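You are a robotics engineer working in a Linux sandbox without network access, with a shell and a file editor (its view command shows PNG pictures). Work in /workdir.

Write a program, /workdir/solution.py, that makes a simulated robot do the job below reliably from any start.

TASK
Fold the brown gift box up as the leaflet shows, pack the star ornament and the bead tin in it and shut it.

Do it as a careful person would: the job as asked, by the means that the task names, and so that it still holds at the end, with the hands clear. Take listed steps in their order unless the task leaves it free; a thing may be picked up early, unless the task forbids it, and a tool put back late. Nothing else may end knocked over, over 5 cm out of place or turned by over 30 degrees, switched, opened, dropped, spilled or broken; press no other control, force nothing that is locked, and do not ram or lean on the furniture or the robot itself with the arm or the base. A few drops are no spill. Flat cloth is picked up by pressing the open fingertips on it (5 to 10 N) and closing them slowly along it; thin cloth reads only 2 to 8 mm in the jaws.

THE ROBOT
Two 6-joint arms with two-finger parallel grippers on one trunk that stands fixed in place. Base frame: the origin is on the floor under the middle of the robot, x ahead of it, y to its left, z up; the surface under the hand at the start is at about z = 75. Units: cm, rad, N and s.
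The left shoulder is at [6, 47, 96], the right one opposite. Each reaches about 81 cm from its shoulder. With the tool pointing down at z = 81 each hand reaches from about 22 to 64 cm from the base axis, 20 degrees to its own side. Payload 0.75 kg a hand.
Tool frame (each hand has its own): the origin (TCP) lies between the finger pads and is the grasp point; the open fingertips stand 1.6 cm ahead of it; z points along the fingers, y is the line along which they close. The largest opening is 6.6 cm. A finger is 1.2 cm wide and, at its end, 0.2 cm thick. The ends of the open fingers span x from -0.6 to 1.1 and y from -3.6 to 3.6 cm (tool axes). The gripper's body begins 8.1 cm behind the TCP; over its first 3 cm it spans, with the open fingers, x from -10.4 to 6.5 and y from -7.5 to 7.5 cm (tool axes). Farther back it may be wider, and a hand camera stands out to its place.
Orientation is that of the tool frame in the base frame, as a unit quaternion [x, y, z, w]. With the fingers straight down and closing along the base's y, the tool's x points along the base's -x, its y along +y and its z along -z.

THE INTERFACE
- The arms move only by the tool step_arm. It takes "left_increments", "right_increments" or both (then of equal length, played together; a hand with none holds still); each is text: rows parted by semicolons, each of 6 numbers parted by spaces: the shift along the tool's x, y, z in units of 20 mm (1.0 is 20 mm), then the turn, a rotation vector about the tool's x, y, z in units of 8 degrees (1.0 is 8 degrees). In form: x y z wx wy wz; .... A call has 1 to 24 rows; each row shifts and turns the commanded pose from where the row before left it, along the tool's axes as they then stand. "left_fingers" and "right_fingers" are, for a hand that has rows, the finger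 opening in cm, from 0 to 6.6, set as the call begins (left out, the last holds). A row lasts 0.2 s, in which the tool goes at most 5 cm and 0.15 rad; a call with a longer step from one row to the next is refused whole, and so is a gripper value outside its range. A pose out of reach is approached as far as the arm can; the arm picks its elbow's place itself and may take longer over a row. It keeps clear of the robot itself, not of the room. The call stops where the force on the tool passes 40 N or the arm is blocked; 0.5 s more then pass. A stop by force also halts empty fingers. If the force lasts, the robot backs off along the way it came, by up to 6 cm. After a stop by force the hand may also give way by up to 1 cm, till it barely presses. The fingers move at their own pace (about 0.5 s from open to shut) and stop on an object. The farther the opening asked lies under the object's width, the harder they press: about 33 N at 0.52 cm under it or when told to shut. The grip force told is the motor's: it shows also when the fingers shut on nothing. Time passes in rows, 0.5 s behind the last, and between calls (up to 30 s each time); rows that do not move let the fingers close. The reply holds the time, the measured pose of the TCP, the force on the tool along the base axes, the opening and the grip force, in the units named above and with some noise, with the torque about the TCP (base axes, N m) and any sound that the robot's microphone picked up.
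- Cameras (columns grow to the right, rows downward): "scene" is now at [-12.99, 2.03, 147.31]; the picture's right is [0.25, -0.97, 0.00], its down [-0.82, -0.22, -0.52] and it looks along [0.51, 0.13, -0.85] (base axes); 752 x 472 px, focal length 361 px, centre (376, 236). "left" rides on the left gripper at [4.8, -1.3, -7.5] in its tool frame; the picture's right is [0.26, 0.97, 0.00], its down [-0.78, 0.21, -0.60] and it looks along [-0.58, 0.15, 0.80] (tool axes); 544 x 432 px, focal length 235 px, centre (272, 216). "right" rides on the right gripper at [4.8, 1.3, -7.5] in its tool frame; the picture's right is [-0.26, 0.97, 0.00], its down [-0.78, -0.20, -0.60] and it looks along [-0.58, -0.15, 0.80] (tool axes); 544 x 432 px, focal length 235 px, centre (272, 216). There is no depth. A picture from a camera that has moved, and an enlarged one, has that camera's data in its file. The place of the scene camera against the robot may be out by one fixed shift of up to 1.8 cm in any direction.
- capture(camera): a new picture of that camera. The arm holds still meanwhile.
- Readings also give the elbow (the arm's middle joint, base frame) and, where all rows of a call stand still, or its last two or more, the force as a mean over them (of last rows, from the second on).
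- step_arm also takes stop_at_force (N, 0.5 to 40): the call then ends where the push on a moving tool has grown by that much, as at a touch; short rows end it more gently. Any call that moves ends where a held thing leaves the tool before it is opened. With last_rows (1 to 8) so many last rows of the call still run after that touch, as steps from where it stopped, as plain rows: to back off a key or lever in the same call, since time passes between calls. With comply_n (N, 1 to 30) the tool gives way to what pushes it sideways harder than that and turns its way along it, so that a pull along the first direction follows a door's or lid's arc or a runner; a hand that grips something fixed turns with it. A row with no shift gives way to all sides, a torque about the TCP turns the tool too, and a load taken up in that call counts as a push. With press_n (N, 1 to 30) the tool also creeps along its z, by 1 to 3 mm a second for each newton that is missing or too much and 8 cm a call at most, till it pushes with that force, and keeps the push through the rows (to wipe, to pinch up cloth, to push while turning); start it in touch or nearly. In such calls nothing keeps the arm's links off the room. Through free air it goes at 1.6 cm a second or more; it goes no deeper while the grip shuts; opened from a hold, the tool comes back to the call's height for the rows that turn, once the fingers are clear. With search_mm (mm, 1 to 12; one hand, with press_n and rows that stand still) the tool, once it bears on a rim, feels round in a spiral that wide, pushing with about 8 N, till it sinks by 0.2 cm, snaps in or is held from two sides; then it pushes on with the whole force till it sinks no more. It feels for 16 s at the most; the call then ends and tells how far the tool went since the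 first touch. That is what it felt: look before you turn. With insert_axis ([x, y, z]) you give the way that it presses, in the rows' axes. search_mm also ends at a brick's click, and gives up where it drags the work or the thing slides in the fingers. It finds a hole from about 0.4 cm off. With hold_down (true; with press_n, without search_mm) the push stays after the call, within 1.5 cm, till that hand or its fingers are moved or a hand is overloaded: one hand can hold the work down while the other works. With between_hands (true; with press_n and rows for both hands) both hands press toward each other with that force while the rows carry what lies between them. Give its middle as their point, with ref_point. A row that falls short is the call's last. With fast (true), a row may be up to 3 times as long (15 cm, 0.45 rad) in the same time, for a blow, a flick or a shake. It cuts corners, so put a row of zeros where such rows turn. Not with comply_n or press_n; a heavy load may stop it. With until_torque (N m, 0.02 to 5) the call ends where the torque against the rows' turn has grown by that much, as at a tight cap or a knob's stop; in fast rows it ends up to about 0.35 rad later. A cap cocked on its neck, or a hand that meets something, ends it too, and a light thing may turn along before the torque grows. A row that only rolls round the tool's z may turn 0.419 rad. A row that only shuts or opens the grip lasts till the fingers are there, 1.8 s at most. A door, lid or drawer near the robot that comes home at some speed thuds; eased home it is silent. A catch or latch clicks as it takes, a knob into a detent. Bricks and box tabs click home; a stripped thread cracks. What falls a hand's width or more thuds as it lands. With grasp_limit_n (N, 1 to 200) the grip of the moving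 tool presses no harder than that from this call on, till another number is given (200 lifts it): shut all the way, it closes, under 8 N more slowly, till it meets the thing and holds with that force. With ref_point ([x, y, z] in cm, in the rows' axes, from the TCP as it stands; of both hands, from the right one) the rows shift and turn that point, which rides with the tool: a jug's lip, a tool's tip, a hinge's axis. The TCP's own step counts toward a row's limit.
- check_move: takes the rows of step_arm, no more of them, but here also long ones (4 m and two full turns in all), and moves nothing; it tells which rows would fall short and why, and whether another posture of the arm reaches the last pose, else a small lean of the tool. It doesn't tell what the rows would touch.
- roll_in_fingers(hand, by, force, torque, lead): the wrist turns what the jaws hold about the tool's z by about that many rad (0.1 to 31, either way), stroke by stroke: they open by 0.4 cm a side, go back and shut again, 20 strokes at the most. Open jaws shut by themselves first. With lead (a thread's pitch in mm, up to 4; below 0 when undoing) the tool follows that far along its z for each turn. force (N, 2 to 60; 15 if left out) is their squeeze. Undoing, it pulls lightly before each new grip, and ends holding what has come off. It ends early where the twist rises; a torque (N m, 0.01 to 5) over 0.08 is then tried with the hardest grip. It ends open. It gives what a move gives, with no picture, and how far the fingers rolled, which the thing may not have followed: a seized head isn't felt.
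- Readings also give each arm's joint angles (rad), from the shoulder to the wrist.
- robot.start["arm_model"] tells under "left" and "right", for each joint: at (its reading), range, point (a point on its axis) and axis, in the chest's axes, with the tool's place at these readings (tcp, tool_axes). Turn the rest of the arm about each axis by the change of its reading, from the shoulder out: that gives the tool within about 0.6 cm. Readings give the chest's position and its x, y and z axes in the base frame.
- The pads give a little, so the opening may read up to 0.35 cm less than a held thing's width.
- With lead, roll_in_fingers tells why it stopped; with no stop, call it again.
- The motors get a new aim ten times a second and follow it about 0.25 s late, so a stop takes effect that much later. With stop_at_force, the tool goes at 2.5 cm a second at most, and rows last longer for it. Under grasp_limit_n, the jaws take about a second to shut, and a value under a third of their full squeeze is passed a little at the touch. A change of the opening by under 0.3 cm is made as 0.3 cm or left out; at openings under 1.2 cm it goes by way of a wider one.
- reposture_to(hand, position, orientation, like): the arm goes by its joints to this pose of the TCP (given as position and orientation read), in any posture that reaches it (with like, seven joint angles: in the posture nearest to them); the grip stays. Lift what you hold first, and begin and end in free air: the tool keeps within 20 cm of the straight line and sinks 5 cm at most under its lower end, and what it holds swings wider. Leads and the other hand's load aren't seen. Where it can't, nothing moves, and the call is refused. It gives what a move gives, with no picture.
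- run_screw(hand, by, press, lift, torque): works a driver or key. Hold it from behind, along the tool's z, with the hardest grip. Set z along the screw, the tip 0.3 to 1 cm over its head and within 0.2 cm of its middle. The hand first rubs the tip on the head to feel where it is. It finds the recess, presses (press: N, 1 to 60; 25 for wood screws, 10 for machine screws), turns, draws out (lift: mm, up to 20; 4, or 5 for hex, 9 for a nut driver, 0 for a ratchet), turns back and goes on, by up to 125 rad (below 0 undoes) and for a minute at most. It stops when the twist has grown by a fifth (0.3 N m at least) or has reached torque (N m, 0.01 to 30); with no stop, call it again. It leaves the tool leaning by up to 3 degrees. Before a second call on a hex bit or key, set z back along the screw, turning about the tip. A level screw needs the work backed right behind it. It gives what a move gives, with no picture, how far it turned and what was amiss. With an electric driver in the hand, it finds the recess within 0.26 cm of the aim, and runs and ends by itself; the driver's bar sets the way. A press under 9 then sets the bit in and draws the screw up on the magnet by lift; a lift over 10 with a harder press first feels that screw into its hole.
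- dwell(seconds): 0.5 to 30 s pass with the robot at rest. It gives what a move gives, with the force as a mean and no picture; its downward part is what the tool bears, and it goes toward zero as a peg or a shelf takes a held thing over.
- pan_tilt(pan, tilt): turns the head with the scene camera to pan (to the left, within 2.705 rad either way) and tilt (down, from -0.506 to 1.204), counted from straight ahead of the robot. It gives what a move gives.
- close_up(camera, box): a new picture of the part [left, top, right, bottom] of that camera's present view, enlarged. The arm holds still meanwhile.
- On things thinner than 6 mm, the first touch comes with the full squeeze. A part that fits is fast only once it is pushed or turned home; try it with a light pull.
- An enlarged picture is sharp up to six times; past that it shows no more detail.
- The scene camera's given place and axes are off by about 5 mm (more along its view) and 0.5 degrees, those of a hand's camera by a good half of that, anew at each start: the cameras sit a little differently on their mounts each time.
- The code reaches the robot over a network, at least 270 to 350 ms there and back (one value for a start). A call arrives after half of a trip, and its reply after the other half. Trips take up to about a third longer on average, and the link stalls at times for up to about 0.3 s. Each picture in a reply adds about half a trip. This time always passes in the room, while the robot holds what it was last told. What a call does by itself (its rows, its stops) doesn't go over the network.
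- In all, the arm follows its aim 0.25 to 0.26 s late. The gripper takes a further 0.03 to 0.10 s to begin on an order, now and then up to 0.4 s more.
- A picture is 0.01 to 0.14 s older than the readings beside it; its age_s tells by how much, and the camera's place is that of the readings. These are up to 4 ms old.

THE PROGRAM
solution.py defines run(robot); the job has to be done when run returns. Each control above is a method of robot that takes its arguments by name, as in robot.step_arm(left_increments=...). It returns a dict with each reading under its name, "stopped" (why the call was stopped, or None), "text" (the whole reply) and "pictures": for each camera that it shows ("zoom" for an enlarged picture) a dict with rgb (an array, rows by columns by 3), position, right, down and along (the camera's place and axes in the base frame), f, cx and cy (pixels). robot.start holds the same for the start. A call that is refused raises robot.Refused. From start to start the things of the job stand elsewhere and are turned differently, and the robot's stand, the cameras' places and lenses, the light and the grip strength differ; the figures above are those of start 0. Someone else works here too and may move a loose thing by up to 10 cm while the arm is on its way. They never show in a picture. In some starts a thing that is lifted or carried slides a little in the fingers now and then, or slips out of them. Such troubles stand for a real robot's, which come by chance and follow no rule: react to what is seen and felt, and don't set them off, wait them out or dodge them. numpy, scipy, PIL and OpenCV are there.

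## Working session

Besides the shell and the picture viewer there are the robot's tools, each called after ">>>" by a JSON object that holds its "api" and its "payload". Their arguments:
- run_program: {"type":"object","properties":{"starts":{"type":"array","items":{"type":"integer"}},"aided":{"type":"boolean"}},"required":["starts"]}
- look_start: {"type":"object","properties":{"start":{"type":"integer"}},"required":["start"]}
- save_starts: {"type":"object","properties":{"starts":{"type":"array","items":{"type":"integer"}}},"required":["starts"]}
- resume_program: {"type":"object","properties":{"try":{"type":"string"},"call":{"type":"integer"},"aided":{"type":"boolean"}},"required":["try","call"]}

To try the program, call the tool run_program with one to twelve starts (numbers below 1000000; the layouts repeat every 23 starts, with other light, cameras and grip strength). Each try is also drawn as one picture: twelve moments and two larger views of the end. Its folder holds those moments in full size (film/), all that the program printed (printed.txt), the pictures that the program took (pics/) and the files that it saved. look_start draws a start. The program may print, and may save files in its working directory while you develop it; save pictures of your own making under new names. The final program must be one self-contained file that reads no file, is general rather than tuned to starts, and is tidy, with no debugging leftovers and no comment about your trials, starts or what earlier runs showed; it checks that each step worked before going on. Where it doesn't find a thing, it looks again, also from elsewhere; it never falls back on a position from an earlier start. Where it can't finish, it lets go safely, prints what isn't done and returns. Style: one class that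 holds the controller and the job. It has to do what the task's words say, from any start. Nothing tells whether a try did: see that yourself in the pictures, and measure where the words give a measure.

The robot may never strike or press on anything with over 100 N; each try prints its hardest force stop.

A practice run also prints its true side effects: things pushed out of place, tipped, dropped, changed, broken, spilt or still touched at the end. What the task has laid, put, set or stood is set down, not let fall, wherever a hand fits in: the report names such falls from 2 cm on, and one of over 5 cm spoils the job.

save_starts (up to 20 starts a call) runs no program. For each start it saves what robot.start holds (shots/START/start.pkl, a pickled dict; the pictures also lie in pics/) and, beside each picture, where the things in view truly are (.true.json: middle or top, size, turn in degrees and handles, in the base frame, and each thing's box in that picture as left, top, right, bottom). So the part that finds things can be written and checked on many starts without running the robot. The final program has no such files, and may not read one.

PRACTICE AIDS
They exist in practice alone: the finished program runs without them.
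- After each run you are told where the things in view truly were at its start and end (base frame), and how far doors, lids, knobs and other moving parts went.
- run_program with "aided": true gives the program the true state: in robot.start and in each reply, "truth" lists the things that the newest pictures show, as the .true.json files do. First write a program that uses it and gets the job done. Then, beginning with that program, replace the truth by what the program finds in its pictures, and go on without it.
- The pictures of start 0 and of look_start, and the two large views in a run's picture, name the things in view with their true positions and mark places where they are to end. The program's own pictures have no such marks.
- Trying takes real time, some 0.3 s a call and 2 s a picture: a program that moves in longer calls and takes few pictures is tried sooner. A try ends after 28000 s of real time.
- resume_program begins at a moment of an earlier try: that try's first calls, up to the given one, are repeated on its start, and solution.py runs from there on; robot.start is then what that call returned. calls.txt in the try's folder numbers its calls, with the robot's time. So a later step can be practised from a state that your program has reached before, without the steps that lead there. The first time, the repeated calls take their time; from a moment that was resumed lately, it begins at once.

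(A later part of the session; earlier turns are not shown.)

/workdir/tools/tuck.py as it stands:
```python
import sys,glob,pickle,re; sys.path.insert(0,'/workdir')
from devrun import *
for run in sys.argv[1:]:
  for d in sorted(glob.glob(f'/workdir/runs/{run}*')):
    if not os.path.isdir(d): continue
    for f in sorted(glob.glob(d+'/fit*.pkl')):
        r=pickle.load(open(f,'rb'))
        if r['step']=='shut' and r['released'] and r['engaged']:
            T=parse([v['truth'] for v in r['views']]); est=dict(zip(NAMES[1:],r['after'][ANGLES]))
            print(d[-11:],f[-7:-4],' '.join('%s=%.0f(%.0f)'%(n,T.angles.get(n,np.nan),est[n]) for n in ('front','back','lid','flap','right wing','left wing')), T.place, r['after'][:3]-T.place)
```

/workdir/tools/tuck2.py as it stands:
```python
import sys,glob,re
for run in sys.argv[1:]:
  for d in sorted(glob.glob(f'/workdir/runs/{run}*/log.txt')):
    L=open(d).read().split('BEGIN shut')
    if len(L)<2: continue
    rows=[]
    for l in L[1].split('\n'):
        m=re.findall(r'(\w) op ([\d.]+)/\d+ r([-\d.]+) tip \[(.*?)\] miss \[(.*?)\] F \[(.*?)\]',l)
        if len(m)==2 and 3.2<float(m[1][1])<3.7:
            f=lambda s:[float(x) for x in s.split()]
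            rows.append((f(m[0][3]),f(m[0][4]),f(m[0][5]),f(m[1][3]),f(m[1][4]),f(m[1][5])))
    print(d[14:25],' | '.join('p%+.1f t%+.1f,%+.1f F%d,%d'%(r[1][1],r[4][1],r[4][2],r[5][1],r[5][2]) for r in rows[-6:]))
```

```bash
cd /workdir && python tools/tuck2.py 082; python tools/tuck.py 082; awk '/BEGIN shut/{p=1} p' runs/082_start109/log.txt | cut -c1-250 | sed -E 's/l op 0.00[^F]*F \[[^]]*\]//' | grep -v "move *$" | head -48
```

```text
082_start10 p-0.4 t-0.0,-0.5 F2,2 | p-0.4 t-0.2,-0.2 F3,3 | p-0.4 t-0.4,-0.1 F1,3 | p-0.4 t-0.5,-0.1 F0,2 | p-0.4 t+0.4,-0.8 F5,2 | p-0.4 t+0.2,-0.6 F-4,11
082_start10 p+0.1 t-0.4,-0.2 F1,3 | p+0.2 t-0.6,-0.1 F1,3 | p+0.2 t-0.7,+0.0 F1,2 | p+0.2 t-0.5,-0.2 F5,2 | p+0.1 t+0.2,-0.5 F2,2 | p+0.1 t+0.3,-0.2 F1,15
082_start10 p-0.5 t+0.4,-0.5 F6,4 | p-0.6 t+0.4,-0.3 F9,5 | p-0.6 t+0.2,+0.2 F7,7 | p-0.5 t+0.0,+0.3 F8,8 | p-0.6 t+0.4,-0.8 F5,1 | p-0.6 t+0.2,+0.2 F3,17
082_start11 p+0.2 t-0.5,+0.1 F1,2 | p+0.2 t-0.6,-0.0 F2,2 | p+0.2 t-0.7,+0.2 F2,3 | p+0.2 t-0.7,+0.2 F4,4 | p+0.2 t+0.1,-0.2 F2,1 | p+0.1 t+0.2,-0.1 F1,8
082_start11 p-0.5 t+0.1,-0.2 F2,2 | p-0.3 t-0.2,+0.0 F2,2 | p-0.2 t-0.2,+0.0 F2,3 | p-0.1 t-0.3,+0.1 F2,2 | p-0.1 t+0.2,-0.3 F4,1 | p-0.1 t+0.2,-0.2 F-2,12
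082_start94 p+0.2 t-0.2,-0.3 F1,2 | p+0.2 t-0.3,-0.0 F2,3 | p+0.2 t-0.4,+0.1 F1,4 | p+0.2 t-0.5,+0.3 F2,2 | p+0.1 t+0.1,-0.5 F4,1 | p+0.1 t+0.1,-0.1 F3,11
082_start95 p-0.1 t-0.0,-0.2 F3,3 | p-0.1 t-0.0,-0.1 F4,3 | p-0.1 t-0.0,-0.3 F6,2 | p-0.1 t-0.1,-0.3 F6,2 | p-0.2 t+0.3,-0.5 F4,1 | p-0.2 t+0.2,-0.7 F-3,9
082_start96 p+0.1 t-0.3,-0.2 F1,2 | p+0.1 t-0.4,+0.0 F1,3 | p+0.1 t-0.4,+0.1 F1,4 | p+0.1 t-0.4,+0.2 F3,3 | p+0.0 t+0.1,-0.4 F3,0 | p-0.0 t+0.2,-0.1 F4,12
82_start103 077 front=90(89) back=90(91) lid=65(66) flap=65(63) right wing=90(89) left wing=91(92) [ 34.5 -10.3  -7. ] [0.2 0.1 0. ]
82_start104 084 front=89(89) back=90(91) lid=62(62) flap=65(64) right wing=90(89) left wing=89(90) [41.8  7.4  8. ] [-0.2  0.3 -0. ]
82_start109 070 front=89(89) back=90(91) lid=67(67) flap=65(64) right wing=91(89) left wing=90(91) [38.1 -2.6  2. ] [-0.6  0.   0.2]
82_start112 068 front=89(89) back=90(91) lid=66(66) flap=64(64) right wing=91(89) left wing=89(91) [40.1 -1.7  2. ] [-0.4 -0.3 -0.9]
82_start113 070 front=90(89) back=90(92) lid=63(62) flap=64(63) right wing=92(90) left wing=88(90) [36.3  3.1  9. ] [ 0.  -0.2  0. ]
082_start94 073 front=89(92) back=90(91) lid=67(67) flap=67(65) right wing=89(88) left wing=89(91) [38.4 -5.2  9. ] [-0.4 -0.1  0. ]
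082_start95 070 front=90(90) back=90(90) lid=65(66) flap=62(61) right wing=89(87) left wing=89(91) [35.  -9.5  2. ] [ 0.3  0.2 -0.5]
082_start96 069 front=89(90) back=90(90) lid=63(64) flap=66(65) right wing=89(87) left wing=89(91) [37.2 -1.6  8. ] [-0.2  0.1 -0.1]
[604 1353s] BEGIN shut [37.5 -2.7  1.9] cost 1.1 ['right 20 0', 'left 0 0 -60 0', 'left 0 0']
[604 1353s] bear left 0.0 0.0 -60.0 0.0
[607 1359s] fit 68 ls 0s true [38.1 -2.7  2. ] perr [-0.6 -0.  -0.1]  | 
[618 1381s] fit 69 r 0s true [38.  -2.7  2. ] perr [-0.6  0.1  0. ]  | 
[620 1383s]   move  r op 5.38/0 r62.9 tip [  0.04 -20.18  10.13] miss [ 0.  -0.  -0.1] F [ 3  0 -3]
[621 1385s]   move  r op 5.38/0 r62.9 tip [  0.13 -19.61  10.42] miss [ 0.1 -0.1 -0.2] F [-2  0 -3]
[622 1387s]   move  r op 5.38/0 r66.5 tip [  0.01 -14.23  10.03] miss [ 0.  -0.1 -0.3] F [-3 -2  0]
[623 1390s]   move  r op 5.38/0 r65.8 tip [ -0.08 -11.59   6.79] miss [-0.1  0.  -0.2] F [-2 -2  2]
[624 1391s]   move  r op 5.38/0 r65.6 tip [-0.26 -9.71  6.21] miss [-0.3  0.  -0.3] F [-3 -2  2]
[625 1392s]   move  r op 5.38/0 r65.2 tip [-0.24 -8.25  6.01] miss [-0.2 -0.  -0.4] F [-3 -3  3]
[626 1394s]   move  r op 5.41/0 r66.0 tip [-0.32 -7.35  5.56] miss [-0.3  0.1 -0.6] F [-2 -3  4]
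[627 1395s]   move  r op 5.41/0 r59.1 tip [-0.37 -7.18  5.13] miss [-0.4 -0.1 -0.8] F [-1 -4  1]
[628 1396s]   move  r op 5.41/1 r54.4 tip [-0.36 -7.01  4.85] miss [-0.4 -0.2 -0.6] F [-1 -2  1]
[629 1397s]   move  r op 5.41/1 r49.4 tip [-0.32 -6.98  4.64] miss [-0.3 -0.3 -0.5] F [-4 -5  5]
[630 1398s]   move  r op 5.42/1 r49.3 tip [-0.31 -6.99  4.64] miss [-0.3 -0.4 -0.5] F [ 0 -3  5]
[631 1400s]   move  r op 5.41/1 r49.3 tip [-0.22 -6.97  4.6 ] miss [-0.2 -0.3 -0.5] F [0 0 2]
[634 1403s] fit 70 ls 1s true [38.1 -2.6  2. ] perr [-0.6  0.   0.2]  | lid=67(+0) Rb=90(-5)
[636 1407s]   move r op 5.41/1 r49.2 tip [-0.33 -6.98  4.59] miss [-0.2 -0.3 -0.5] F [ 1 -1  3] l op 3.39/0 r-39.9 tip [ 0.04  7.12 11.47] miss [ 0.   0.  -0.1] F [ 0 -1  1]
[637 1408s]   move r op 5.42/1 r48.9 tip [-0.3  -7.    4.32] miss [-0.3 -0.4 -0.8] F [-3 -1  4] l op 3.39/0 r-40.0 tip [ 0.02  6.59 10.78] miss [ 0.   0.1 -0.1] F [-3  3  2]
[638 1410s]   move r op 5.39/0 r48.9 tip [-0.26 -6.89  4.29] miss [-0.3 -0.3 -0.8] F [ 2 -1  1] l op 3.42/1 r-39.8 tip [-0.05  5.26 10.17] miss [-0.   0.1 -0.1] F [-3  6  2]
[639 1411s]   move r op 5.44/2 r48.7 tip [-0.22 -6.95  4.28] miss [-0.2 -0.3 -0.8] F [ 0 -6  1] l op 3.47/2 r-39.6 tip [0.23 4.8  9.67] miss [ 0.2  0.4 -0.3] F [-3 11  4]
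[640 1412s]   move r op 5.41/1 r48.6 tip [-0.19 -7.16  4.24] miss [-0.2 -0.5 -0.9] F [-1 -6  2] l op 3.46/2 r-39.5 tip [0.22 4.92 8.78] miss [ 0.2  0.4 -0.5] F [0 6 4]
[641 1414s]   move r op 5.42/1 r48.3 tip [-0.14 -7.2   4.2 ] miss [-0.1 -0.6 -0.9] F [-2 -7  1] l op 3.47/2 r-39.6 tip [0.22 5.05 7.83] miss [ 0.2  0.4 -0.3] F [0 9 5]
[642 1415s]   move r op 5.44/2 r48.3 tip [-0.14 -7.22  4.21] miss [-0.1 -0.6 -0.9] F [-1 -6  0] l op 3.44/1 r-40.1 tip [0.26 4.97 7.39] miss [0.3 0.2 0.2] F [-1  7  7]
[643 1416s]   move r op 5.47/2 r48.4 tip [-0.13 -7.18  4.23] miss [-0.1 -0.5 -0.9] F [-1 -6 -1] l op 3.42/0 r-40.3 tip [0.18 4.81 6.8 ] miss [0.2 0.  0.3] F [-2  8  8]
[644 1419s]   move r op 5.38/0 r48.3 tip [-0.1  -7.21  4.16] miss [-0.1 -0.6 -1. ] F [ 2  0 -1] l op 3.39/0 r-14.1 tip [-0.18  6.64  6.21] miss [-0.2  0.4 -0.8] F [-3  5  1]
[645 1423s]   move r op 5.39/0 r48.3 tip [-0.17 -7.23  4.12] miss [-0.2 -0.6 -1. ] F [ 2 -1  0] l op 3.36/0 r0.4 tip [-0.15  6.48  5.57] miss [-0.1  0.2  0.2] F [-3  3 17]
[647 1429s]   move r op 5.38/0 r62.9 tip [ -0.2  -20.1   10.19] miss [-0.2 -0.1 -0.2] F [ 4  0 -2]
[653 1442s] fit 71 slr 10s true [38.3 -3.   2. ] perr [-0.6  0.   0.2]  | back=50(+1) lid=54(-1) flap=25(+2)
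[653 1442s] GOAL shut the lid lack 73 real 1289
[653 1442s] BEGIN flap [37.7 -3.   2.2] cost 2.3 ['right 2 16 180', 'left 0 10 0']
[656 1457s] fit 72 ls 0s true [38.3 -3.   2. ] perr [-0.6  0.   0.2]  | 
[658 1460s]   move l op 2.50/0 r0.1 tip [0.7  7.84 6.07] miss [-0.1  0.  -0.2] F [-1  1  1]
[659 1461s]   move l op 2.50/0 r0.3 tip [0.75 7.85 6.07] miss [ 0.   0.  -0.2] F [ 2 -4 -1]
[660 1462s]   move l op 2.50/0 r-0.1 tip [0.77 7.83 6.16] miss [ 0.   0.  -0.1] F [ 5 -7 -1]
[661 1464s]   move l op 2.50/0 r-0.0 tip [0.08 7.82 2.06] miss [ 0.1 -0.   0.1] F [1 0 2]
[662 1466s]   move l op 0.83/33 r0.2 tip [-0.07  7.9   1.9 ] miss [-0.1  0.1 -0.1] F [-3  5  3]
[662 1466s] TROUBLE shut the lid the right arm cannot reach that far @ ['shut', 'fold_flap', 'take', 'reach', 'travel']
[666 1473s] fit 73 sl 0s true [38.3 -2.9  2. ] perr [-0.6  0.   0.2]  | 
[666 1473s] GOAL shut the lid lack 73 real 1299
[666 1473s] BEGIN flap [37.7 -2.9  2.2] cost 3.9 ['right 4 8 180', 'left 0 10 0']
[669 1479s] fit 74 ls 0s true [38.3 -2.9  2. ] perr [-0.6  0.   0.2]  | Lb=87(+3)
[671 1482s]   move l op 2.53/0 r-0.0 tip [0.72 7.77 6.  ] miss [-0.  -0.1 -0.2] F [ 5 -6 -2]
[672 1483s]   move l op 2.53/0 r0.6 tip [0.66 7.98 6.11] miss [-0.1  0.2 -0.1] F [ 2 -2 -1]
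[673 1484s]   move l op 2.53/0 r-0.2 tip [0.81 7.77 6.14] miss [ 0.1 -0.  -0.1] F [ 4 -5  0]
[674 1486s]   move l op 2.53/0 r-0.2 tip [0.04 7.78 2.2 ] miss [ 0.  -0.   0.2] F [1 0 1]
[675 1487s]   move l op 0.83/33 r-0.2 tip [0.04 7.76 2.15] miss [ 0.  -0.1  0.1] F [1 0 4]
[675 1487s] TROUBLE shut the lid the right arm cannot reach that far @ ['shut', 'fold_flap', 'take', 'reach', 'travel']
```

```bash
cd /workdir && grep -v "  move" runs/082_start114/log.txt | cut -c1-220 | tail -62
```

```text
[111 266s] fit 15 ls 0s true [43.2 -4.7 35. ] perr [ 0.2  0.1 -0.8]  | Ls=0(-3)
[118 278s] TEXT stopped in row 4 (left hand): the held thing left the tool; the commanded pose is now the measured one
[121 287s] haul left [43.4 -4.6 34.2] -> [39.   0.5 37.5]
[125 304s] haul left [39.   0.5 37.5] -> [35.  -1.   7.5]
[129 311s] fit 16 sl 1s true [34.8 -1.2  9. ] perr [ 0.1  0.1 -1. ]  | Rs=79(-1)
[129 311s] GOAL fold the left side up lack 77 real 499
[129 311s] BEGIN pinch left side [34.9 -1.1  8. ] cost 0.9 ['left -6 -7.5 0']
[132 317s] fit 17 ls 0s true [34.8 -1.2  9. ] perr [ 0.1  0.1 -0.9]  | 
[145 348s] fit 18 sl 0s true [34.8 -1.1 10. ] perr [ 0.1  0.1 -0.9]  | Ls=20(-2)
[145 348s] GOAL fold the left side up lack 59 real 516
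[145 348s] BEGIN pinch left side [34.9 -1.   9.1] cost 0.8 ['left -6 -7.5 0']
[148 354s] fit 19 ls 0s true [34.8 -1.1 10. ] perr [ 0.1  0.1 -0.9]  | Ls=20(-3)
[161 384s] fit 20 sl 1s true [34.5 -1.1 11. ] perr [ 0.   0.1 -0.5]  | Rw=0(+3) Ls=35(-2)
[161 384s] GOAL fold the left side up lack 44 real 533
[161 384s] BEGIN pinch left side [34.5 -1.  10.5] cost 1.6 ['left -6 0 0']
[165 391s] fit 21 ls 0s true [34.5 -1.1 11. ] perr [ 0.   0.1 -0.5]  | 
[173 408s] haul left [34.5 -1.  10.5] -> [37. -1. 30.]
[177 424s] haul left [37. -1. 30.] -> [35.  -1.   7.5]
[182 433s] fit 22 sl 1s true [35.1 -1.1  8. ] perr [ 0.1  0.1 -0.2]  | Ls=76(+0)
[182 433s] GOAL fold the left side up lack 1 real 558
[182 433s] BEGIN bend left side [35.2 -1.   7.8] cost 1.2 ['left -6 -15 0']
[185 440s] fit 23 ls 0s true [35.1 -1.1  8. ] perr [ 0.1  0.1 -0.3]  | 
[195 464s] haul left [35.2 -1.   7.7] -> [35.  -1.   7.5]
[199 472s] fit 24 sl 1s true [34.9 -0.9  8. ] perr [ 0.1  0.1 -0.8]  | Ls=81(+1)
[199 472s] GOAL fold the right back ear in lack 83 real 577
[199 472s] BEGIN ear right back ear [35.  -0.8  7.2] cost 0.4 ['right 0 180', 'left 3 17 4 45 135 180']
[199 472s] bear left 3.0 17.0 4.0 45.0 135.0 180.0
[202 478s] fit 25 ls 0s true [34.9 -0.9  8. ] perr [ 0.1  0.1 -0.7]  | 
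[209 491s] fit 26 r 0s true [34.9 -0.9  8. ] perr [ 0.2  0.2 -0.1]  | 
[224 526s] fit 27 s 0s true [35.7  0.8  9. ] perr [ 0.1  0.2 -0.7]  | Rb=82(+1)
[224 526s] GOAL fold the left back ear in lack 81 real 610
[228 536s] fit 28 ls 0s true [35.7  0.8  9. ] perr [ 0.1  0.2 -0.6]  | 
[233 544s] haul left [35.8  1.   8.4] -> [35.  -1.   7.5]
[237 552s] fit 29 sl 0s true [35.  -0.9  9. ] perr [ 0.1  0.2 -1. ]  | 
[237 552s] BEGIN ear left back ear [35.1 -0.7  8. ] cost 0.3 ['right 0 180', 'left 3 17 4 45 135 180']
[237 552s] bear left 3.0 17.0 4.0 45.0 135.0 180.0
[240 557s] fit 30 ls 0s true [35.  -0.9  9. ] perr [ 0.1  0.2 -1.1]  | 
[247 570s] fit 31 r 0s true [35.  -0.8  9. ] perr [ 0.   0.1 -1. ]  | 
[252 577s] TROUBLE fold the left back ear in the right jaws hold 0.0 cm @ ['fold_ear', 'take', 'seize']
[259 591s] fit 32 slr 0s true [35.  -0.8  9. ] perr [-0.1 -0.  -1.2]  | 
[259 591s] GOAL fold the left back ear in lack 82 real 641
[259 591s] BEGIN ear left back ear [34.9 -0.8  7.8] cost 2.0 ['right 6 180', 'left 3 17 4 45 135 180']
[259 591s] bear left 3.0 17.0 4.0 45.0 135.0 180.0
[262 597s] fit 33 ls 0s true [35.  -0.8  9. ] perr [-0.1  0.  -1.2]  | 
[269 609s] fit 34 r 0s true [35.  -0.8  9. ] perr [-0.2 -0.3 -0.7]  | 
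[275 617s] TROUBLE fold the left back ear in the right jaws hold 0.0 cm @ ['fold_ear', 'take', 'seize']
[282 632s] fit 35 slr 0s true [34.9 -0.8  9. ] perr [-0.1 -0.  -1.2]  | 
[282 632s] GOAL fold the left back ear in lack 80 real 660
[282 632s] BEGIN ear left back ear [34.8 -0.8  7.8] cost 3.5 ['right -6 180', 'left 3 17 4 45 135 180']
[282 632s] bear left 3.0 17.0 4.0 45.0 135.0 180.0
[285 638s] fit 36 ls 0s true [34.9 -0.8  9. ] perr [-0.1  0.  -1.2]  | 
[291 649s] fit 37 r 0s true [34.9 -0.8  9. ] perr [-0.1  0.  -1.2]  | 
[295 655s] TROUBLE fold the left back ear in the right jaws hold 0.0 cm @ ['fold_ear', 'take', 'seize']
[302 669s] fit 38 slr 0s true [34.9 -0.8  9. ] perr [ 0.   0.  -1.5]  | Ls=72(+4)
[302 669s] GOAL fold the left back ear in lack 82 real 680
[302 669s] BEGIN ear left back ear [34.9 -0.8  7.5] cost 5.3 ['right 0 180', 'left 3 17 4 45 135 180']
[302 669s] bear left 3.0 17.0 4.0 45.0 135.0 180.0
[305 674s] fit 39 ls 0s true [34.9 -0.8  9. ] perr [-0.1  0.  -1.3]  | Ls=72(+3)
[311 686s] fit 40 r 0s true [34.9 -0.8  8. ] perr [-0.2  0.  -0.3]  | Ls=72(+3)
[315 691s] TROUBLE fold the left back ear in the right jaws hold 0.0 cm @ ['fold_ear', 'take', 'seize']
[322 706s] fit 41 slr 0s true [34.9 -0.8  9. ] perr [-0.  -0.  -1.4]  | Ls=67(+4)
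[322 706s] END real 699
```

```bash
cd /workdir; ls; wc -l src/*.py final.py; cat solution.py
```

```text
__pycache__
arm.py
box.py
dev.py
devrun.py
dry
final.py
job.py
job2.py
job3.py
job4.py
job5.py
job6.py
job7.py
kin.py
lib.py
lib2.py
m.png
m2.png
old
pics
prim.py
probe.py
runs
shots
solution.py
src
start0
tools
vk.py
   297 src/a_geometry.py
   106 src/b2_pictures.py
   348 src/b_stages.py
   279 src/c_control.py
   285 src/d_vision.py
   136 src/e_planner.py
   535 src/f_job.py
  1986 final.py
  3972 total
import sys; sys.path.insert(0,'/workdir')
from devrun import launch
def run(robot):
    launch(robot,REPAIR=False)
```

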